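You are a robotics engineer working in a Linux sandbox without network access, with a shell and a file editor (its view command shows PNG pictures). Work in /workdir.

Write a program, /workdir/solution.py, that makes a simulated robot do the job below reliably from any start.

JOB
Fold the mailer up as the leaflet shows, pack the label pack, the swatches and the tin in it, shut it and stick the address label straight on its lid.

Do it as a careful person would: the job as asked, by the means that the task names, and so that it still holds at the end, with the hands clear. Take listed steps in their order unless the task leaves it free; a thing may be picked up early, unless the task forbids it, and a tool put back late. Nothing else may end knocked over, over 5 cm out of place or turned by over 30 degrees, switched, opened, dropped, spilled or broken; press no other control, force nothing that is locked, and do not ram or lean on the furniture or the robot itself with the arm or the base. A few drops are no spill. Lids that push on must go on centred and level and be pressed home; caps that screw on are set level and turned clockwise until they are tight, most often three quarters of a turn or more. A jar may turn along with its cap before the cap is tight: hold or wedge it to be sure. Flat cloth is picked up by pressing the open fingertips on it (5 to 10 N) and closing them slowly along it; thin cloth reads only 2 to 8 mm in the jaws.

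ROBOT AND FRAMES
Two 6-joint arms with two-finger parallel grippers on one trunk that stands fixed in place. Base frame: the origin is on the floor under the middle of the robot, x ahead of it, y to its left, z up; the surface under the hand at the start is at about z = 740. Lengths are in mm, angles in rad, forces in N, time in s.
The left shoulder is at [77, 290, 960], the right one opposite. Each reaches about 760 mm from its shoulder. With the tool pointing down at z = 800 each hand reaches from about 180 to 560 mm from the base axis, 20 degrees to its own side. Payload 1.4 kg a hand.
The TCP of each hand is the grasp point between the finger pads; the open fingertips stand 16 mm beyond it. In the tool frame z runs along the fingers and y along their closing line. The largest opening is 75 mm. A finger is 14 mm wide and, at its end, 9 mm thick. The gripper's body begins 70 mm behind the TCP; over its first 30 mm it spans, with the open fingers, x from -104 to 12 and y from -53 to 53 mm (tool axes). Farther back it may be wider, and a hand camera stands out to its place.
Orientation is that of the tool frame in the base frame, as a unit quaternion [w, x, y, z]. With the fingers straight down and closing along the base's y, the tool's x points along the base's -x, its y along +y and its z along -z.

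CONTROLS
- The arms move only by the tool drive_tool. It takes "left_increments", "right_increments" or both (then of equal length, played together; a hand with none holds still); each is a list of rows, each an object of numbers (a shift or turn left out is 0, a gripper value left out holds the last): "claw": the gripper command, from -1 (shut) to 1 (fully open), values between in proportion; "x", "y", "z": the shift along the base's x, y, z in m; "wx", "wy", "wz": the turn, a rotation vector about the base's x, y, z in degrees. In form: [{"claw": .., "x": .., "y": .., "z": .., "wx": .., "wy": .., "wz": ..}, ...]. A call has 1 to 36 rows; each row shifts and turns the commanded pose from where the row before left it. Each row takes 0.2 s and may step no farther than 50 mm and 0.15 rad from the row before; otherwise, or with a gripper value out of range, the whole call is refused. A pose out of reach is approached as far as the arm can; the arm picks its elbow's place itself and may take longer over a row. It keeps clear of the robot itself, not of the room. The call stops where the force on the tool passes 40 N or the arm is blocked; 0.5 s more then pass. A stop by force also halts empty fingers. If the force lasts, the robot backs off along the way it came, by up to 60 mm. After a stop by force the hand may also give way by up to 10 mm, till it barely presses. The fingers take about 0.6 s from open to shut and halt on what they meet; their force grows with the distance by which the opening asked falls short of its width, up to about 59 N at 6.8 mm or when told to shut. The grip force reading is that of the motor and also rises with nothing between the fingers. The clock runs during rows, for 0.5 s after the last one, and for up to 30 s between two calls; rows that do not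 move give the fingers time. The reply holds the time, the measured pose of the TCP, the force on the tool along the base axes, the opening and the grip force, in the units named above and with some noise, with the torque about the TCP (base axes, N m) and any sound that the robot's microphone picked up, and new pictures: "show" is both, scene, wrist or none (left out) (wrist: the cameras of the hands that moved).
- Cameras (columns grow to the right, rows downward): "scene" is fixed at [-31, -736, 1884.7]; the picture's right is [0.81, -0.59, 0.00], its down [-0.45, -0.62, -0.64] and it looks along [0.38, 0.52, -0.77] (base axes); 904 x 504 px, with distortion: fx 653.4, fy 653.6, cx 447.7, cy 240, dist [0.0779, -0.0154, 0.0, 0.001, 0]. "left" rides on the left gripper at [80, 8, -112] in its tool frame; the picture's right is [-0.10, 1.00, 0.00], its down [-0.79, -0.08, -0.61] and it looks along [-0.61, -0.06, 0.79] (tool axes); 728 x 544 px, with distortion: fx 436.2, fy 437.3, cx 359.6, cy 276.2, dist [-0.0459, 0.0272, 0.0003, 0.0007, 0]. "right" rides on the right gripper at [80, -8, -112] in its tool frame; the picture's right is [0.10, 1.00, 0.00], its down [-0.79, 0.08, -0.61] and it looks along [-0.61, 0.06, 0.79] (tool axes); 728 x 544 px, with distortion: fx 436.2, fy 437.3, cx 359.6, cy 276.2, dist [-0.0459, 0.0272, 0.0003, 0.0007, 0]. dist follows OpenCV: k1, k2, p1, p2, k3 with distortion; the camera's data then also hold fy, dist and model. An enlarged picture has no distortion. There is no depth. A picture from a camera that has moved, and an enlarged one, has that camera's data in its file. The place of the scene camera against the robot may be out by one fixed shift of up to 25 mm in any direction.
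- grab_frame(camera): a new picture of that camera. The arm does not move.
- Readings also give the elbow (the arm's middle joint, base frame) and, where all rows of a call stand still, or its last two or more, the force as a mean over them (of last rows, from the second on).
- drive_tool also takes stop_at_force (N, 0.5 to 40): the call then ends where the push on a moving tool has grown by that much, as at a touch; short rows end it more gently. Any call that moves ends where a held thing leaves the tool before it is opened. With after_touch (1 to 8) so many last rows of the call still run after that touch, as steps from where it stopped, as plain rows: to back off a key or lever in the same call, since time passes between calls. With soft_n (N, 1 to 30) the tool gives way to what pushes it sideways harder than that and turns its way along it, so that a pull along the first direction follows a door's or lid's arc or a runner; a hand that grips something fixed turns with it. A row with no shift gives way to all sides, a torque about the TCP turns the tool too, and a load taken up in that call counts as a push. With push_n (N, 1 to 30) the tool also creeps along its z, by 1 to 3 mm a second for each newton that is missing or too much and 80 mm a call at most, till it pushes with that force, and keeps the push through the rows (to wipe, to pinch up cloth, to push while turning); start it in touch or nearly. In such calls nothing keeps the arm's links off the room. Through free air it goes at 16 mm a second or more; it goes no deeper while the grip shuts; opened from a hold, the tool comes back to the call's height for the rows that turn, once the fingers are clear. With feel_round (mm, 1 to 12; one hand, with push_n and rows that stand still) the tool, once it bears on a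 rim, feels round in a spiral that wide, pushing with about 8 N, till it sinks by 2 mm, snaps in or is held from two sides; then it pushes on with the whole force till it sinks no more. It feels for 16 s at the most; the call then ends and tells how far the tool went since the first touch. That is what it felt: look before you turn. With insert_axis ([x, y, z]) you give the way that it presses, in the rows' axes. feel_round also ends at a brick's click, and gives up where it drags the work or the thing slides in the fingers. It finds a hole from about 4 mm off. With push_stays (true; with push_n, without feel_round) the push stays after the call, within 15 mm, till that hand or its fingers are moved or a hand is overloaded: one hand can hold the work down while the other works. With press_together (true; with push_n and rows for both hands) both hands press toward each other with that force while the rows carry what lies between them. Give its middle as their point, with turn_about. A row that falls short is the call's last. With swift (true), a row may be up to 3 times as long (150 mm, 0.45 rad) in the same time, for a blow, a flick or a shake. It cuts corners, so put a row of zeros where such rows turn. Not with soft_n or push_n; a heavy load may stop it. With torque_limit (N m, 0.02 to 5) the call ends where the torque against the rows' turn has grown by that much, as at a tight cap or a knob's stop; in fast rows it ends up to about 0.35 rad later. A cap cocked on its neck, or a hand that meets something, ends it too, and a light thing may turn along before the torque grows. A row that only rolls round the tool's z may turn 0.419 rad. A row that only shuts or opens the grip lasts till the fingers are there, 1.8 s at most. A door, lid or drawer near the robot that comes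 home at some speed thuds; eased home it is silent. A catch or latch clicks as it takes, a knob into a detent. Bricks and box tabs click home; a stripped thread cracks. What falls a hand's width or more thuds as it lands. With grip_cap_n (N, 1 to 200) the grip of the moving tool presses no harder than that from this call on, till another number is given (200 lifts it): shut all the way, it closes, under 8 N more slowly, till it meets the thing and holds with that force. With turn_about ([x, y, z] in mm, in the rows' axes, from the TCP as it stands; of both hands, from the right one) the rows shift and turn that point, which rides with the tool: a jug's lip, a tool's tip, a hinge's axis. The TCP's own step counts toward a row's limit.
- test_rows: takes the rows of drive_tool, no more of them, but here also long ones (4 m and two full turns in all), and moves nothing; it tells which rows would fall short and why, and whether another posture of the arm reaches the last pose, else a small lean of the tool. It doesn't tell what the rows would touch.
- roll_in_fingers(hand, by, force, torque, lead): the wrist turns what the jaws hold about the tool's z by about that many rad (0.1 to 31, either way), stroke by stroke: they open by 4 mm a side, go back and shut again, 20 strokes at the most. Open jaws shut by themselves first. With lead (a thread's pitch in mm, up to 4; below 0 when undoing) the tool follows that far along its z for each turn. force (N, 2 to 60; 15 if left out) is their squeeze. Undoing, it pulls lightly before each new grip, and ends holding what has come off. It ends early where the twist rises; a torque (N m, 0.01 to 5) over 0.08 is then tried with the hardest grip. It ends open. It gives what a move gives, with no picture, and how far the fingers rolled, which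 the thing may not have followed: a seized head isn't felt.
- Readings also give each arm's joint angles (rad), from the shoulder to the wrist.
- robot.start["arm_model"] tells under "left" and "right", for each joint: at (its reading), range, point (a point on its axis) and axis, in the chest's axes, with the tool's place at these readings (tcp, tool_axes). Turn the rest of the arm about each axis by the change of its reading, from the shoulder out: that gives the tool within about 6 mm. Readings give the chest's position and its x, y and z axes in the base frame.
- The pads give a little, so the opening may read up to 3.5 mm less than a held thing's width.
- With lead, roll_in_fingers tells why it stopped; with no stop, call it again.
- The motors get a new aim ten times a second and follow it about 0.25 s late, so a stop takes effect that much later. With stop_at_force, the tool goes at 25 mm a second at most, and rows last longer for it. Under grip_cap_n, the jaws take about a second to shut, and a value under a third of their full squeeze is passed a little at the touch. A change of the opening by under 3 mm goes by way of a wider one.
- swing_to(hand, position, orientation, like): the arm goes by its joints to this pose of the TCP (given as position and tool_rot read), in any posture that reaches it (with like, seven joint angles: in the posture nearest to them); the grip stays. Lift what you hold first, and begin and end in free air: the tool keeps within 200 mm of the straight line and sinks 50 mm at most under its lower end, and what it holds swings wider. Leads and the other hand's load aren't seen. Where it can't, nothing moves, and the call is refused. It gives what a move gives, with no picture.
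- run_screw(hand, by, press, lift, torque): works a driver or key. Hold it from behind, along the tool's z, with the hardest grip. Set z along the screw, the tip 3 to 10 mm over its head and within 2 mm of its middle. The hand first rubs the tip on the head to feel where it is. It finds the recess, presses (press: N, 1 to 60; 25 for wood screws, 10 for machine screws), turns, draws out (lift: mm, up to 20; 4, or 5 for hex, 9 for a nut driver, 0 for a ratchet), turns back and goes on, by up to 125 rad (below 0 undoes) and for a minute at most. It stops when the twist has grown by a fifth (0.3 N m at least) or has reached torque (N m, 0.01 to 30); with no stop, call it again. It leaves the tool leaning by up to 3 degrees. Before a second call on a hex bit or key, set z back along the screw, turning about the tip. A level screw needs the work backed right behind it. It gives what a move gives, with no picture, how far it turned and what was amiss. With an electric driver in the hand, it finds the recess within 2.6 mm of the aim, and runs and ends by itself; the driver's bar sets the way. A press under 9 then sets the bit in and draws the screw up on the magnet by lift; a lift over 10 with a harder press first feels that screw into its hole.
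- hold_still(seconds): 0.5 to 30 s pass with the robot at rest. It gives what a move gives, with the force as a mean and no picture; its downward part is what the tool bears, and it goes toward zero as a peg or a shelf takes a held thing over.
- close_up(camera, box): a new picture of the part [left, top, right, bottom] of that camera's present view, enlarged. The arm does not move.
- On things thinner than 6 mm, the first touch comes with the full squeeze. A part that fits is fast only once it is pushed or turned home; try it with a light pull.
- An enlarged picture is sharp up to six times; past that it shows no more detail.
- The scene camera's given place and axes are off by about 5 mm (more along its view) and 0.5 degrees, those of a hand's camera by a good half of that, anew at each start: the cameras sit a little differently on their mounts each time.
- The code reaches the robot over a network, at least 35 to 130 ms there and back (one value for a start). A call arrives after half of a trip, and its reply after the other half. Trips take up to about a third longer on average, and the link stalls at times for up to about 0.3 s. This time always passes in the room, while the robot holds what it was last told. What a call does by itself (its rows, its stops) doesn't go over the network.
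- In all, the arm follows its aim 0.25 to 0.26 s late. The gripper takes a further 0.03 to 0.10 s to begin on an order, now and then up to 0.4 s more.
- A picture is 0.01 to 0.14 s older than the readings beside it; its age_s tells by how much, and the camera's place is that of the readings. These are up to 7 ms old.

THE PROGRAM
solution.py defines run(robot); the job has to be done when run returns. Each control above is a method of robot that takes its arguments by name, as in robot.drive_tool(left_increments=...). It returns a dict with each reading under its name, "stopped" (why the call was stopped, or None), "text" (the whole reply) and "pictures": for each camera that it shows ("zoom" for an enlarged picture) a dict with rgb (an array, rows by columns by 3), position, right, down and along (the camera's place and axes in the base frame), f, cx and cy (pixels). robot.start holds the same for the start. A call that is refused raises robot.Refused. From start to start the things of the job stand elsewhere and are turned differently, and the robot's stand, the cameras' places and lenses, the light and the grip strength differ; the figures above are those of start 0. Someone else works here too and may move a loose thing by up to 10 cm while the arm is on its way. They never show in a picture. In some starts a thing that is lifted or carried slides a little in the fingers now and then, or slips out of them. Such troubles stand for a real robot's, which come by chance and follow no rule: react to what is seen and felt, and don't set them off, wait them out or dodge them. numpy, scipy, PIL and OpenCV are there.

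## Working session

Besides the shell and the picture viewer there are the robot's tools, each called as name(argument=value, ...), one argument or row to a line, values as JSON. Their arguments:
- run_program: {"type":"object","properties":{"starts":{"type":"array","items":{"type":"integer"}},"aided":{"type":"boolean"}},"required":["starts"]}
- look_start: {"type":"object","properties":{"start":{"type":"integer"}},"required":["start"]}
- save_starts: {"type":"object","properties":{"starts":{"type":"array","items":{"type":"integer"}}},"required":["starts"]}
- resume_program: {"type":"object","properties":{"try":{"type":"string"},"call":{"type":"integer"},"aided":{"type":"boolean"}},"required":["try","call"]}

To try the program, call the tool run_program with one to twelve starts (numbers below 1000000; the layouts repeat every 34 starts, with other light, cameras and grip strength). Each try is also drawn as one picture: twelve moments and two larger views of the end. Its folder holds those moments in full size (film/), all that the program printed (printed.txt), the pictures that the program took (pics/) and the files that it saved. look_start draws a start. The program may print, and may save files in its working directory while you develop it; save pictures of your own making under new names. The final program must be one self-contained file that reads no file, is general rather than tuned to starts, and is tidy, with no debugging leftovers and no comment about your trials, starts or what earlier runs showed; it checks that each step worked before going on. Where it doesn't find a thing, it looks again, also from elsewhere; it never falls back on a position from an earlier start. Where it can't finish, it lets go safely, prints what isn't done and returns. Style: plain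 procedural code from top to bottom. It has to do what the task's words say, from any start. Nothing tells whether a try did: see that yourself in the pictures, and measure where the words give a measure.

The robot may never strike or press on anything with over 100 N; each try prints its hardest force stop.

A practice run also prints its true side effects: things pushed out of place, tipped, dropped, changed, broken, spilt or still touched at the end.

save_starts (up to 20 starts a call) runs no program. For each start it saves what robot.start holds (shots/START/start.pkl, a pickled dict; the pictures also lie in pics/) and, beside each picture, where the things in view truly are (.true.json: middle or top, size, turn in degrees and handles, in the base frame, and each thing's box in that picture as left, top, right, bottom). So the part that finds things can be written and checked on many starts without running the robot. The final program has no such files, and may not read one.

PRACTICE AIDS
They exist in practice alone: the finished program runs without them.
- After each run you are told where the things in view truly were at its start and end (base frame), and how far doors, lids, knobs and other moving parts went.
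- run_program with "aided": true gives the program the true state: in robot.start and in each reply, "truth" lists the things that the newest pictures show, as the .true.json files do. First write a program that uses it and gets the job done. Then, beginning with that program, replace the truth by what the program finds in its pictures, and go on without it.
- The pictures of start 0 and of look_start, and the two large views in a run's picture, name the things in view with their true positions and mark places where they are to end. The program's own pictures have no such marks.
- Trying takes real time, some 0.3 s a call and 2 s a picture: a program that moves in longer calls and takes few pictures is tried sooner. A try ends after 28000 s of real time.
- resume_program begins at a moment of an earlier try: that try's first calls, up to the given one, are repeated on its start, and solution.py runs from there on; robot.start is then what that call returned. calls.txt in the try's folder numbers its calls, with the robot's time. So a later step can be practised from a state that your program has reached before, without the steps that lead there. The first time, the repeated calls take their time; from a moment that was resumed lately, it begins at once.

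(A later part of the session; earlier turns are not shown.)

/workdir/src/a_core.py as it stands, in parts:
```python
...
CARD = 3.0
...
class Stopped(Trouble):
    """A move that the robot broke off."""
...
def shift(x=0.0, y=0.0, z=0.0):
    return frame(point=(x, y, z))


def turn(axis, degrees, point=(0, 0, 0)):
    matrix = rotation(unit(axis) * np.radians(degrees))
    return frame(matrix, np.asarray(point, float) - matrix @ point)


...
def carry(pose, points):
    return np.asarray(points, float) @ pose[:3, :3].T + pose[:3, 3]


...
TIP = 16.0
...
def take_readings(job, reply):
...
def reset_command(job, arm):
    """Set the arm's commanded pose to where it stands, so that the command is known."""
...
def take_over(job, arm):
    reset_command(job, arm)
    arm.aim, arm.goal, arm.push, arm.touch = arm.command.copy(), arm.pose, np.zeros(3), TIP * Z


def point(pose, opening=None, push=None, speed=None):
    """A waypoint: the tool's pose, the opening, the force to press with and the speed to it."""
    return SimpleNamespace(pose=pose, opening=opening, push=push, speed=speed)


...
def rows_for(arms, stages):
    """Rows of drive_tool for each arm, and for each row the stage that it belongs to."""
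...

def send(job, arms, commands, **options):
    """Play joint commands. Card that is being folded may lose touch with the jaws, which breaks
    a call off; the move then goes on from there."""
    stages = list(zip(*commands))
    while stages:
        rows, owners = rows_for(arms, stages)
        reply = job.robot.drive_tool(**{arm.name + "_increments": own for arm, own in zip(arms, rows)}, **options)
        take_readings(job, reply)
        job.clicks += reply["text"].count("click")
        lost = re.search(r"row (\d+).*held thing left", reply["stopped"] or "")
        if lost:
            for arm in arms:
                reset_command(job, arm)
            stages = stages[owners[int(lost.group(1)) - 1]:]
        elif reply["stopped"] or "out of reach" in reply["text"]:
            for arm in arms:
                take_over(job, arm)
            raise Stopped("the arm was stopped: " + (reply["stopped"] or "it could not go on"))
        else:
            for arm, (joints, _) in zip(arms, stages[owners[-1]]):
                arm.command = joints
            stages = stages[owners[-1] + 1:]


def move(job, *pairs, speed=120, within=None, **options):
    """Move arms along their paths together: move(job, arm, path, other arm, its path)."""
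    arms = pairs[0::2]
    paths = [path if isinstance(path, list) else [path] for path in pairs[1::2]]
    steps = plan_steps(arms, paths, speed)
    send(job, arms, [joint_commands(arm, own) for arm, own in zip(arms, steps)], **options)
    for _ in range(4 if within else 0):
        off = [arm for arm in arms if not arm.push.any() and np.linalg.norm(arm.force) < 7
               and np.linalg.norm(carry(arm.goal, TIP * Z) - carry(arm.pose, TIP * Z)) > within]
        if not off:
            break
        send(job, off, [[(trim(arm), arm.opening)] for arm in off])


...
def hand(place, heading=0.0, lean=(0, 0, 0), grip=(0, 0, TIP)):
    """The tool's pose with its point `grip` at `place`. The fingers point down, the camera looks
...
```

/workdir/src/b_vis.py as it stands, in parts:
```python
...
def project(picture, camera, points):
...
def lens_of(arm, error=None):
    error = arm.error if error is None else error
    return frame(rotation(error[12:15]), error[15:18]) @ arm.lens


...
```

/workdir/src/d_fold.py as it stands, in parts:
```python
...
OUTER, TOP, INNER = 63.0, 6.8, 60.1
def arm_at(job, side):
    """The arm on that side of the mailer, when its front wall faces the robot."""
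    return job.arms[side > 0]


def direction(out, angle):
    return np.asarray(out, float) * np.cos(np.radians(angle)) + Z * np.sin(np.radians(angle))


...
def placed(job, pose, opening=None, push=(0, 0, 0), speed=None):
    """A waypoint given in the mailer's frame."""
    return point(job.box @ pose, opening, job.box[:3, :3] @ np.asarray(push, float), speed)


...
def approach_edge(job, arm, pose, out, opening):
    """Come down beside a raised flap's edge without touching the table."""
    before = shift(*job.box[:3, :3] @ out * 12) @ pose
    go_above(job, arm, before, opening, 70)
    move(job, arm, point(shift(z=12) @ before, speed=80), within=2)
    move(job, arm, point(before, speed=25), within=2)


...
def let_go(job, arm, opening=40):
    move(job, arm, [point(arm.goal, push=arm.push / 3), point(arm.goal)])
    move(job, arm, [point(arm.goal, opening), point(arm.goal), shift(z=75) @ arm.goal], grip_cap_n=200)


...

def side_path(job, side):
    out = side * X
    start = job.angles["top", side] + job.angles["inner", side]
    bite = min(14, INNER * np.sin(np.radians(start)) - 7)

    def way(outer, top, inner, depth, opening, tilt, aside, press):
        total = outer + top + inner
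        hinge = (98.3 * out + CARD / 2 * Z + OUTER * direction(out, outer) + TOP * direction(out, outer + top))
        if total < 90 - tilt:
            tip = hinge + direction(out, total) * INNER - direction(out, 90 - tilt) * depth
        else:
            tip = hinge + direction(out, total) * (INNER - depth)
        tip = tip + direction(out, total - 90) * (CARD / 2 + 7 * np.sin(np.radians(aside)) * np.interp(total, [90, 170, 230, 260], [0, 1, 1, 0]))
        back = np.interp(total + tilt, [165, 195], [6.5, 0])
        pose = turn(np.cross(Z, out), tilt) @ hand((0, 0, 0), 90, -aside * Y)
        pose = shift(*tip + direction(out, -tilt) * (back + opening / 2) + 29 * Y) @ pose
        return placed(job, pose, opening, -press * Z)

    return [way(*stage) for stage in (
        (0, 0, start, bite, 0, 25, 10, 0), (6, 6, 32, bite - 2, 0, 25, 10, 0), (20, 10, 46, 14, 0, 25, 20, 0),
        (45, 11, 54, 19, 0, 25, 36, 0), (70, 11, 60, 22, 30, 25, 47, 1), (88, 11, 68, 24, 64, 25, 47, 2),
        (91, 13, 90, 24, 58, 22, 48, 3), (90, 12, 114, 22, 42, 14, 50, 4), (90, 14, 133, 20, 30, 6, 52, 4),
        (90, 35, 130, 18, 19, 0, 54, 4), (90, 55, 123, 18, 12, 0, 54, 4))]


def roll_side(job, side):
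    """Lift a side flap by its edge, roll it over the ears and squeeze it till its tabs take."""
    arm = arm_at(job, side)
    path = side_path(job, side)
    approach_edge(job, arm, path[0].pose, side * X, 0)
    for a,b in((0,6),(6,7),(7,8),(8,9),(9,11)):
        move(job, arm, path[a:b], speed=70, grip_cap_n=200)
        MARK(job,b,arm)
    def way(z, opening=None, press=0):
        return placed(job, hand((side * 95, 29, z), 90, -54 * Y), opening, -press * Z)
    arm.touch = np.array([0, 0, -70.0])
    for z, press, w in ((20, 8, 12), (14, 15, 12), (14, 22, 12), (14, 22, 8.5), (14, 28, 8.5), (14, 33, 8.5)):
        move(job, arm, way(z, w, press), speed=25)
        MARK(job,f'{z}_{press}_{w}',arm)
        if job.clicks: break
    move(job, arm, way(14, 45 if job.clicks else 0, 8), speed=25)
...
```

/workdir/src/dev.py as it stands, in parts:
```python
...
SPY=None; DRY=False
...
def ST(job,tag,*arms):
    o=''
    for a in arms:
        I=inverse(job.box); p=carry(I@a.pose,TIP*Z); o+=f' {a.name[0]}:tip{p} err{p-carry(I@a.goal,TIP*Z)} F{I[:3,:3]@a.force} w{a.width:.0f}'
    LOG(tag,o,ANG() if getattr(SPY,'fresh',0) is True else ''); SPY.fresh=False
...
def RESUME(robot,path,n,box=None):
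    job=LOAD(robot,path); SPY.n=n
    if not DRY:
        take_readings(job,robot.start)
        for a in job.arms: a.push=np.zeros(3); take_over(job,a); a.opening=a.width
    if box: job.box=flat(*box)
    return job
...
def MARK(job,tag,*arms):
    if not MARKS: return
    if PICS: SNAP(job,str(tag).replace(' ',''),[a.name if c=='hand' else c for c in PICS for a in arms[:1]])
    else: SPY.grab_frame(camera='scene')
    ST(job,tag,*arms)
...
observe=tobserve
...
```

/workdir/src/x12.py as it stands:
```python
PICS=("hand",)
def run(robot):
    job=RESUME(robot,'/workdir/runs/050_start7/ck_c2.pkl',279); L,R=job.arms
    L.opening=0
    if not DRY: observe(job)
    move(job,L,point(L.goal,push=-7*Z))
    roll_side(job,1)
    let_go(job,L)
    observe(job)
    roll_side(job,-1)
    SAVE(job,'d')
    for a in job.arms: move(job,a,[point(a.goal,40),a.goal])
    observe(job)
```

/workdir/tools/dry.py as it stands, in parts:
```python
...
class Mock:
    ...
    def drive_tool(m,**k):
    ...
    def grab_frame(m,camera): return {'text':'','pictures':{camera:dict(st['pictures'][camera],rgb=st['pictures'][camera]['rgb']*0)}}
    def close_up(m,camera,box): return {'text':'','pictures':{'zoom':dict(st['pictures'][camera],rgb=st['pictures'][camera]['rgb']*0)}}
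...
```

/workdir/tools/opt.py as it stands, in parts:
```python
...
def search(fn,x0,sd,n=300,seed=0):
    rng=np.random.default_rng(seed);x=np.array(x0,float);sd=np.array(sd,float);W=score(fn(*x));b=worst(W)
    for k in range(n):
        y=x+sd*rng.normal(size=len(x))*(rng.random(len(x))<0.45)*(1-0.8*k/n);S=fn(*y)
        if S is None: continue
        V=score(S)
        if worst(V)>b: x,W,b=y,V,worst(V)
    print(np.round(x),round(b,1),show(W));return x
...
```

resume_program(
  try="runs/050_start7",
  call=279,
  aided=true,
)

```text
start 7: the program ran to its end; ended at 530 s after 27 calls; force stops 1, the hardest at 43 N; side effects: sample box lid is still touched; sample box left dust is still touched; sample box left back ear is still touched; sample box right roll is still touched; sample box right inner is still touched; picture: runs/054_start7/film.png
truly, at the start (base frame, mm): mailer middle [362.0, -96.0, 741.0], turned -94.0 degrees; label pack middle [389.0, 230.0, 748.0], turned -74.0 degrees; mailer inside top [366.0, -96.0, 743.0], turned -94.0 degrees; address label middle [540.0, -438.0, 815.0], turned -63.0 degrees; mailer left front ear middle [282.0, 31.0, 741.0], turned to -0.0 degrees (shut 90.0, open 0.0); mailer right outer wall middle [353.0, -226.0, 741.0], turned to -0.0 degrees (shut 90.0, open 0.0); mailer right wall top middle [351.0, -260.0, 741.0], turned to 0.0 degrees (shut 90.0, open 0.0); mailer right front ear middle [265.0, -210.0, 741.0], turned to -0.0 degrees (shut 90.0, open 0.0); mailer left outer wall middle [372.0, 34.0, 741.0], turned to -0.0 degrees (shut 90.0, open 0.0); mailer right back ear middle [443.0, -223.0, 741.0], turned to 0.0 degrees (shut 90.0, open 0.0); mailer left wall top middle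 [374.0, 69.0, 741.0], turned to 0.0 degrees (shut 90.0, open 0.0); mailer right inner wall middle [348.0, -295.0, 741.0], turned to 0.0 degrees (shut 90.0, open 0.0); mailer left inner wall middle [377.0, 103.0, 741.0], turned to 0.0 degrees (shut 90.0, open 0.0); mailer front wall middle [272.0, -89.0, 741.0], turned to 0.0 degrees (shut 90.0, open 0.0); mailer back wall middle [453.0, -102.0, 741.0], turned to -0.0 degrees (shut 90.0, open 0.0); mailer left back ear middle [460.0, 19.0, 741.0], turned to 0.0 degrees (shut 90.0, open 0.0)
truly, at the end (base frame, mm): mailer middle [390.0, -12.0, 741.0], turned -97.0 degrees; tin middle [265.0, -374.0, 748.0], turned 79.0 degrees; address label middle [540.0, -438.0, 815.0], turned -63.0 degrees; mailer right inner wall middle [379.0, -103.0, 804.0], turned to 111.2 degrees (shut 90.0, open 0.0); mailer left back ear middle [433.0, 78.0, 771.0], turned to 90.1 degrees (shut 90.0, open 0.0); mailer right wall top middle [375.0, -133.0, 804.0], turned to 5.3 degrees (shut 90.0, open 0.0); mailer right back ear middle [410.0, -111.0, 771.0], turned to 88.9 degrees (shut 90.0, open 0.0); mailer right outer wall middle [377.0, -121.0, 771.0], turned to 69.4 degrees (shut 90.0, open 0.0); mailer left front ear middle [371.0, 85.0, 771.0], turned to 91.8 degrees (shut 90.0, open 0.0); mailer left outer wall middle [407.0, 117.0, 742.0], turned to 0.4 degrees (shut 90.0, open 0.0); mailer right front ear middle [336.0, -77.0, 771.0], turned to 153.9 degrees (shut 90.0, open 0.0); mailer right lid wing middle [440.0, -130.0, 862.0], turned to 0.5 degrees (shut 90.0, open 0.0); mailer left lid wing middle [468.0, 89.0, 862.0], turned to -0.5 degrees (shut 90.0, open 0.0); mailer left wall top middle [411.0, 151.0, 742.0],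 turned to 0.4 degrees (shut 90.0, open 0.0); mailer back wall middle [448.0, -19.0, 773.0], turned to 92.3 degrees (shut 90.0, open 0.0); mailer left inner wall middle [415.0, 183.0, 754.0], turned to 21.4 degrees (shut 90.0, open 0.0)
truly, parts that move: mailer left front ear turns from 90 (shut) to 0 (open) degrees: -0 at the start, -0 to 91.8 on the way, 91.8 at the end; mailer right outer wall turns from 90 (shut) to 0 (open) degrees: -0 at the start, -0 to 69.4 on the way, 69.4 at the end; mailer right wall top turns from 90 (shut) to 0 (open) degrees: 0 at the start, 0 to 9.8 on the way, 5.3 at the end; mailer right front ear turns from 90 (shut) to 0 (open) degrees: -0 at the start, -0 to 154.2 on the way, 153.9 at the end; mailer left outer wall turns from 90 (shut) to 0 (open) degrees: -0 at the start, -0 to 0.4 on the way, 0.4 at the end; mailer right back ear turns from 90 (shut) to 0 (open) degrees: 0 at the start, 0 to 88.9 on the way, 88.9 at the end; mailer left wall top turns from 90 (shut) to 0 (open) degrees: 0 at the start, 0 to 0.4 on the way, 0.4 at the end; mailer right inner wall turns from 90 (shut) to 0 (open) degrees: 0 at the start, 0 to 111.2 on the way, 111.2 at the end
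```

```bash
cd /workdir; ./lg 330 4 | sed -E 's/[a-zA-Z]+~-?[0-9]+ //g; s/[lr][fb]e=(89|90|91|92) //g' | tail -42
```

```text
[282 506s] ==> F=84 B=92 L=-12 lI=21 rbe=88 box=[381, -26, 743],-100,t1
[293 521s] 6  r:tip[102.9  25.7  62.6] err[ 7.6 -3.3 -9.2] F[ 3.2 -1.   4.4] w64 rO=54 rP=10 rI=105 box=[379, -25, 742],-100,t0
[295 522s] 7  r:tip[95.  30.1 59.7] err[9.2 1.1 1.7] F[ 8.8 -5.3 15.2] w63 rfe=94 rO=54 rP=8 rI=110 box=[383, -18, 741],-99,t0
[297 524s] 8  r:tip[85.4 32.2 60.6] err[ 3.   3.2 11.4] F[ 8.5 -9.3 22.1] w62 rfe=114 rO=61 rP=7 rI=110 box=[384, -17, 741],-99,t0
[299 525s] 9  r:tip[75.5 36.3 60. ] err[-9.4  7.3 21. ] F[ 6.7 -9.2 20.8] w63 rfe=154 rO=69 rP=6 rI=111 box=[387, -14, 741],-98,t0
[301 526s] 11  r:tip[74.9 37.8 56.3] err[-20.8   8.8  29.9] F[  4.7 -13.5  27.1] w63 rfe=152 rO=69 rP=6 rI=111 box=[388, -13, 742],-98,t0
[303 528s] 20_8_12  r:tip[75.  39.1 55. ] err[-20.   10.1  35. ] F[ 10.1 -17.6  33.4] w63 rfe=154 rO=69 rP=5 rI=111 box=[389, -13, 742],-97,t0
[304 529s]    ~ stopped in row 2 (right hand): the force on the tool passed its limit at 43 N (the readings are from after the stop); the commanded pose is now the measured one
[305 530s] EXC Stopped('the arm was stopped: stopped in row 2 (right hand): the force on the tool passed its limit at 43 N (the readings are from after the stop); the commanded pose is now the measured one') [('run', 'roll_side(job,1)'), ('roll_side', 'move(job, arm, way(z, w, press), speed=25)'), ('move', 'send(job, arms, [join
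[306 530s] B=92 lI=21 rfe=154 rO=69 rP=5 rI=111 box=[390, -12, 741],-97,t0
6
```

```bash
cd /workdir && python3 - <<'E'
s=open('src/d_fold.py').read()
i=s.index('def side_path')
s=s[:i]+'''def side_path(job, side):
    out = side * X
    start = job.angles["top", side] + job.angles["inner", side]
    bite = min(15, INNER * np.sin(np.radians(start)) - 7)

    def way(outer, top, inner, depth, opening, tilt, aside, press):
        total = outer + top + inner
        hinge = (98.3 * out + CARD / 2 * Z + OUTER * direction(out, outer) + TOP * direction(out, outer + top))
        if total < 90 - tilt:
            tip = hinge + direction(out, total) * INNER - direction(out, 90 - tilt) * depth
        else:
            tip = hinge + direction(out, total) * (INNER - depth)
        corner = 7 * np.sin(np.radians(aside)) * max(0, -np.cos(np.radians(total + tilt)))
        tip = tip + direction(out, total - 90) * (CARD / 2 + corner)
        back = np.interp(total + tilt, [165, 195], [6.5, 0])
        pose = turn(np.cross(Z, out), tilt) @ hand((0, 0, 0), 90, -aside * Y)
        pose = shift(*tip + direction(out, -tilt) * (back + opening / 2) + 21 * Y) @ pose
        return placed(job, pose, opening, -press * Z)

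    return [way(*stage) for stage in (
        (0, 0, start, bite, 0, 25, 10, 0), (6, 6, 32, bite - 1, 0, 25, 10, 0), (20, 10, 44, 17, 0, 25, 15, 0),
        (42, 11, 54, 21, 0, 25, 22, 0), (58, 11, 62, 24, 40, 25, 26, 0), (64, 11, 76, 25, 66, 28, 28, 0),
        (65, 11, 88, 25, 62, 43, 30, 0), (67, 11, 93, 25, 39, 43, 30, 1), (80, 11, 95, 24, 39, 32, 34, 1),
        (90, 11, 100, 23, 39, 20, 37, 2), (90, 12, 118, 22, 35, 10, 39, 3), (90, 14, 134, 20, 28, 4, 42, 3),
        (90, 35, 130, 18, 19, 0, 48, 3), (90, 55, 123, 18, 12, 0, 53, 3))]


def roll_side(job, side):
    """Lift a side flap by its edge, roll it over the ears and squeeze it till its tabs take."""
    arm = arm_at(job, side)
    path = side_path(job, side)
    approach_edge(job, arm, path[0].pose, side * X, 0)
    for a,b in((0,4),(4,6),(6,7),(7,8),(8,10),(10,12),(12,14)):
        move(job, arm, path[a:b], speed=70, grip_cap_n=200)
        MARK(job,b,arm)
    def way(z, opening=None, press=0):
        return placed(job, hand((side * 95, 23, z), 90, -53 * Y), opening, -press * Z)
    arm.touch = np.array([0, 0, -70.0])
    for z, press, w in ((20, 8, 12), (15, 15, 12), (15, 22, 12), (15, 22, 8.5), (15, 28, 8.5)):
        move(job, arm, way(z, w, press), speed=25)
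        MARK(job,f'{z}_{press}_{w}',arm)
        if job.clicks: break
    move(job, arm, way(15, 45 if job.clicks else 0, 8), speed=25)
    arm.touch = TIP * Z
    job.clicks=0
    observe(job)
'''
open('src/d_fold.py','w').write(s)
E
sed -i 's/^PICS=.*/PICS=()/' src/x12.py; ./mk x12.py; python3 tools/dry.py 7 2>&1 | tail -8
```

```text
[344 50s] ==> 
time 50
```

resume_program(
  try="runs/050_start7",
  call=279,
  aided=true,
)

```text
start 7: the program ran to its end; ended at 580 s after 84 calls; force stops 0; side effects: sample box right roll is still touched; sample box right inner is still touched; picture: runs/055_start7/film.png
truly, at the start (base frame, mm): mailer middle [362.0, -96.0, 741.0], turned -94.0 degrees; label pack middle [389.0, 230.0, 748.0], turned -74.0 degrees; mailer inside top [366.0, -96.0, 743.0], turned -94.0 degrees; address label middle [540.0, -438.0, 815.0], turned -63.0 degrees; mailer left front ear middle [282.0, 31.0, 741.0], turned to -0.0 degrees (shut 90.0, open 0.0); mailer right outer wall middle [353.0, -226.0, 741.0], turned to -0.0 degrees (shut 90.0, open 0.0); mailer right wall top middle [351.0, -260.0, 741.0], turned to 0.0 degrees (shut 90.0, open 0.0); mailer right front ear middle [265.0, -210.0, 741.0], turned to -0.0 degrees (shut 90.0, open 0.0); mailer left outer wall middle [372.0, 34.0, 741.0], turned to -0.0 degrees (shut 90.0, open 0.0); mailer right back ear middle [443.0, -223.0, 741.0], turned to 0.0 degrees (shut 90.0, open 0.0); mailer left wall top middle [374.0, 69.0, 741.0], turned to 0.0 degrees (shut 90.0, open 0.0); mailer right inner wall middle [348.0, -295.0, 741.0], turned to 0.0 degrees (shut 90.0, open 0.0); mailer left inner wall middle [377.0, 103.0, 741.0], turned to 0.0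 degrees (shut 90.0, open 0.0); mailer front wall middle [272.0, -89.0, 741.0], turned to 0.0 degrees (shut 90.0, open 0.0); mailer back wall middle [453.0, -102.0, 741.0], turned to -0.0 degrees (shut 90.0, open 0.0); mailer left back ear middle [460.0, 19.0, 741.0], turned to 0.0 degrees (shut 90.0, open 0.0)
truly, at the end (base frame, mm): mailer middle [389.0, -22.0, 741.0], turned -99.0 degrees; label pack middle [265.0, 475.0, 748.0], turned 40.0 degrees; swatches middle [363.0, 394.0, 748.0], turned -22.0 degrees; tin middle [265.0, -374.0, 748.0], turned 79.0 degrees; address label middle [540.0, -438.0, 815.0], turned -63.0 degrees; mailer right outer wall middle [373.0, -118.0, 773.0], turned to 90.3 degrees (shut 90.0, open 0.0); mailer right inner wall middle [376.0, -102.0, 778.0], turned to 95.2 degrees (shut 90.0, open 0.0); mailer left back ear middle [441.0, 66.0, 775.0], turned to 89.9 degrees (shut 90.0, open 0.0); mailer right wall top middle [374.0, -115.0, 806.0], turned to 65.5 degrees (shut 90.0, open 0.0); mailer right front ear middle [338.0, -109.0, 774.0], turned to 90.2 degrees (shut 90.0, open 0.0); mailer left front ear middle [369.0, 78.0, 774.0], turned to 90.3 degrees (shut 90.0, open 0.0); mailer left outer wall middle [410.0, 107.0, 742.0], turned to 0.1 degrees (shut 90.0, open 0.0); mailer back wall middle [451.0, -32.0, 773.0], turned to 82.6 degrees (shut 90.0, open 0.0); mailer left lid wing middle [482.0, 75.0, 861.0], turned to -1.4 degrees (shut 90.0, open 0.0); mailer left wall top middle [416.0, 141.0, 742.0], turned to -1.2 degrees (shut 90.0, open 0.0); mailer front wall middle [328.0, -11.0, 773.0], turned to 84.0 degrees (shut 90.0, open 0.0)
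truly, parts that move: mailer left front ear turns from 90 (shut) to 0 (open) degrees: -0 at the start, -0 to 91.8 on the way, 90.3 at the end; mailer right outer wall turns from 90 (shut) to 0 (open) degrees: -0 at the start, -0 to 90.5 on the way, 90.3 at the end; mailer right wall top turns from 90 (shut) to 0 (open) degrees: 0 at the start, 0 to 67.2 on the way, 65.5 at the end; mailer right front ear turns from 90 (shut) to 0 (open) degrees: -0 at the start, -0 to 90.3 on the way, 90.2 at the end; mailer left outer wall turns from 90 (shut) to 0 (open) degrees: -0 at the start, -0.1 to 0.4 on the way, 0.1 at the end; mailer right back ear turns from 90 (shut) to 0 (open) degrees: 0 at the start, 0 to 90.2 on the way, 90.1 at the end; mailer left wall top turns from 90 (shut) to 0 (open) degrees: 0 at the start, -4.2 to 0.4 on the way, -1.2 at the end; mailer right inner wall turns from 90 (shut) to 0 (open) degrees: 0 at the start, 0 to 138.4 on the way, 95.2 at the end
```

```bash
cd /workdir && cat > l2 <<'E'
#!/bin/bash
cd /workdir; cat $(./last)/log.txt | sed -E 's/[a-zA-Z]+~-?[0-9]+ //g; s/[lr][fb]e=(89|90|91|92) //g; s/[lr]W=-?[0-2] //g; s/; the commanded pose is now the measured one//' | cut -c1-${2:-200} | tail -${1:-40}
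E
chmod +x l2; ./l2
```

```text
[282 506s] ==> F=84 B=92 L=-12 lI=21 rbe=88 box=[381, -26, 743],-100,t1
[292 518s] 4  r:tip[154.7  19.9  84.8] err[ 7.9 -1.1  0.1] F[1.8 2.  1.5] w0 B=92 rbe=88 rO=32 rP=14 rI=56 box=[380, -25, 742],-100,t1
[294 520s] 6  r:tip[135.1  21.6  66.6] err[ 3.6  0.6 -2.2] F[2.3 0.5 4.4] w66 rbe=88 rO=54 rP=13 rI=86 box=[380, -25, 742],-100,t0
[296 522s] 7  r:tip[120.1  22.6  56.1] err[ 3.4  1.6 -2.1] F[ 1.1 -0.   2.2] w62 rbe=88 rO=59 rP=11 rI=96 box=[380, -25, 742],-100,t0
[298 523s] 8  r:tip[108.1  22.2  60.6] err[ 3.5  1.2 -2. ] F[ 1.8  1.  -0.9] w39 rO=60 rP=9 rI=105 box=[380, -25, 742],-99,t0
[300 526s] 10  r:tip[81.8 22.6 56.9] err[2.7 1.6 1.3] F[ 3.  -1.1  5.3] w39 rO=84 rP=8 rI=110 box=[380, -24, 741],-99,t0
[302 528s] 12  r:tip[81.5 19.8 38.6] err[-4.7 -1.2  0.5] F[ 1.5 -2.   4.3] w28 rO=90 rP=10 rI=138 box=[380, -24, 741],-99,t0
[304 530s] 14  r:tip[88.4 21.5 34.9] err[-7.2  0.5  8.5] F[ 0.7 -6.1 13.4] w13 rO=90 rP=45 rI=126 box=[380, -24, 741],-99,t0
[306 531s] 20_8_12  r:tip[88.3 23.9 26. ] err[-6.7  0.9  6. ] F[ 1.4 -5.7 11.8] w13 B=92 rO=90 rP=50 rI=125 box=[380, -24, 741],-99,t0
[307 532s]    ~ stopped in row 1 (right hand): the held thing left the tool
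[310 534s] 15_15_12  r:tip[88.1 22.9 15.5] err[-6.9 -0.1  0.5] F[ 0.4 -4.8 18.1] w13 B=91 rO=90 rP=55 rI=121 box=[380, -24, 742],-99,t0
[312 535s] 15_22_12  r:tip[89.3 21.5 12.6] err[-5.7 -1.5 -2.4] F[-0.5 -4.5 24.1] w13 B=91 rO=90 rP=59 rI=117 box=[380, -24, 742],-99,t0
[313 537s]    ~ stopped in row 1 (right hand): the held thing left the tool
[316 539s] 15_22_8.5  r:tip[91.6 20.8 11.4] err[-3.4 -2.2 -3.6] F[ 1.5 -3.6 25.7] w9 B=91 rO=90 rP=67 rI=113 box=[380, -23, 742],-99,t0
[318 540s] 15_28_8.5  r:tip[94.2 18.6  7.4] err[-0.8 -4.4 -7.6] F[ 1.5 -2.  27.6] w9 B=91 rO=90 rP=67 rI=113 box=[380, -23, 742],-99,t0
[320 541s] ==> B=91 rO=90 rP=67 rI=113 box=[380, -23, 742],-99,t0
[323 545s] ==> F=84 B=83 L=-2 rO=90 rP=66 rI=114 box=[383, -24, 742],-100,t0
[336 560s] 4  l:tip[-135.2   48.9  104.4] err[11.6 27.9 19.8] F[-1.5  3.8 -0.1] w0 F=84 B=83 rO=90 rP=66 rI=114 box=[383, -22, 742],-99,t0
[338 562s] 6  l:tip[-121.5   46.4   89.7] err[10.  25.4 20.9] F[-0.7  0.2  2.9] w66 B=83 rO=90 rP=66 rI=114 box=[383, -23, 742],-99,t0
[340 563s] 7  l:tip[-107.9   46.5   75.7] err[ 8.9 25.5 17.5] F[-0.   0.2  0.9] w62 lP=-1 rO=90 rP=66 rI=114 box=[384, -23, 742],-99,t0
[342 565s] 8  l:tip[-97.4  47.9  77.4] err[ 7.3 26.9 14.7] F[-0.7  0.6 -1.2] w39 lP=-1 lW=-3 rO=90 rP=66 rI=114 box=[384, -23, 742],-99,t0
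[344 567s] 10  l:tip[-68.3  45.2  76.5] err[10.7 24.2 20.9] F[-0.5 -1.6  0.7] w39 F=84 B=83 L=-2 lbe=113 rO=90 rP=66 rI=114 box=[384, -23, 742],-99,t0
[346 569s] 12  l:tip[-62.9  50.1  69.9] err[23.3 29.1 31.9] F[ 1.6 -1.2  6.7] w27 F=84 B=83 L=-2 lbe=136 rO=90 rP=66 rI=114 box=[384, -23, 742],-99,t0
[348 571s] 14  l:tip[-95.2  27.6  25.7] err[ 0.4  6.6 -0.6] F[-0.2 -0.2  1.1] w10 lP=-1 lI=18 rO=90 rP=66 rI=114 box=[385, -23, 741],-100,t0
[350 572s] 20_8_12  l:tip[-96.2  26.7  14. ] err[-1.2  3.7 -6. ] F[-1.5 -1.7  1.1] w12 lP=-1 lI=18 rO=90 rP=66 rI=114 box=[385, -23, 742],-100,t0
[352 573s] 15_15_12  l:tip[-96.8  26.1  10.9] err[-1.8  3.1 -4.1] F[0.4 0.2 6.6] w12 lP=-1 lI=18 rO=90 rP=66 rI=114 box=[385, -23, 742],-100,t0
[354 574s] 15_22_12  l:tip[-96.6  24.9   9.5] err[-1.6  1.9 -5.5] F[0.7 1.8 8.7] w12 lP=-1 lI=18 rO=90 rP=66 rI=114 box=[385, -23, 742],-100,t0
[356 576s] 15_22_8.5  l:tip[-96.9  24.7   9.2] err[-1.9  1.7 -5.8] F[ 0.8  0.6 10.8] w8 lfe=88 lP=-1 lI=18 rO=90 rP=66 rI=114 box=[385, -23, 742],-100,t0
[358 577s] 15_28_8.5  l:tip[-98.   20.5   6.1] err[-3.  -2.5 -8.9] F[ 2.9  3.9 12. ] w8 lfe=87 lP=-1 lI=18 rO=90 rP=66 rI=114 box=[385, -23, 742],-100,t0
[360 578s] ==> lP=-1 lI=18 rO=90 rP=66 rI=114 box=[384, -22, 742],-99,t0
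[360 578s] CHECKPOINT d call 360
[363 580s] ==> B=83 rO=90 rP=66 rI=95 box=[389, -22, 741],-99,t0
```

```bash
cd /workdir
python3 - <<'E'
s=open('src/a_core.py').read()
i=s.index('def send(');j=s.index('def move(')
s=s[:i]+'''def send(job, arms, commands, **options):
    """Play joint commands. Card that is being folded may lose touch with the jaws, which breaks
    a call off; the move then goes on from there. A stop makes both arms drop their commands."""
    stages = list(zip(*commands))
    while stages:
        rows, owners = rows_for(arms, stages)
        reply = job.robot.drive_tool(**{arm.name + "_increments": own for arm, own in zip(arms, rows)}, **options)
        take_readings(job, reply)
        job.clicks += reply["text"].count("click")
        lost = re.search(r"row (\\d+).*held thing left", reply["stopped"] or "")
        if lost:
            idle = [arm for arm in job.arms if all(arm is not busy for busy in arms)]
            held = [(arm.command, arm.opening) for arm in idle]
            for arm in job.arms:
                reset_command(job, arm)
            stages = [(*stage, *held) for stage in stages[owners[int(lost.group(1)) - 1]:]]
            arms = [*arms, *idle]
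        elif reply["stopped"] or "out of reach" in reply["text"]:
            for arm in job.arms:
                take_over(job, arm)
            raise Stopped("the arm was stopped: " + (reply["stopped"] or "it could not go on"))
        else:
            for arm, (joints, _) in zip(arms, stages[owners[-1]]):
                arm.command = joints
            stages = stages[owners[-1] + 1:]


'''+s[j:]
open('src/a_core.py','w').write(s)
E
cat >> src/dev.py <<'E'
def ZOOM(job,tag,arm,at,size):
    p=SPY.grab_frame(camera=arm.name)['pictures'][arm.name]; C=arm.pose@lens_of(arm); P=carry(job.box,at); uv=project(p,C,P); w=size*p['f']/np.linalg.norm(P-C[:3,3])
    if DRY: return
    b=[max(0,int(uv[0]-w)),max(0,int(uv[1]-w*.75)),min(727,int(uv[0]+w)),min(543,int(uv[1]+w*.75))]
    im=SPY.close_up(camera=arm.name,box=b)['pictures']['zoom']['rgb'][:,:,::-1].copy(); cv2.putText(im,f'{SPY.n} {tag}',(5,28),0,1,(0,0,255),2); cv2.imwrite(f's{SPY.n:04d}_{tag}.jpg',im)
E
cat > src/x12.py <<'E'
def run(robot):
    job=RESUME(robot,'/workdir/runs/050_start7/ck_c2.pkl',279); L,R=job.arms
    L.opening=0
    if not DRY: observe(job)
    move(job,L,point(L.goal,push=-7*Z))
    arm=R;side=1
    path = side_path(job, side)
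    approach_edge(job, arm, path[0].pose, side * X, 0)
    move(job, arm, path[:-1], speed=70, grip_cap_n=200)
    let_go(job,L)
    move(job,L,job.box@hand((-50,-10,100),5,(-32,0,0)))
    def way(z, opening=None, press=0):
        return placed(job, hand((side * 95, 25, z), 90, -54 * Y), opening, -press * Z)
    arm.touch = np.array([0, 0, -70.0])
    for z, press, w in ((22, 6, 20), (16, 14, 20), (16, 22, 20), (16, 28, 20), (16, 28, 16), (16, 28, 12.5), (16, 28, 9)):
        move(job, arm, way(z, w, press), speed=25)
        ZOOM(job,f'{z}_{press}_{w}',L,(92,0,40),75); ST(job,f'{z}_{press}_{w}',arm)
        if job.clicks: break
E
./mk x12.py; python3 tools/dry.py 7 2>&1 | tail -8
```

```text
[291 23s] !!  hands 25  table 6
[293 24s] !!  hands 26  table 6
[295 25s] !!  hands 26  table 6
[297 26s] !!  hands 26  table 6
[299 26s] !!  hands 26  table 6
[301 27s] !!  hands 26  table 6
[302 28s] 16_28_9  r:tip[95.1 25.  16. ] err[ 0.1 -0.   0. ]
time 28
```

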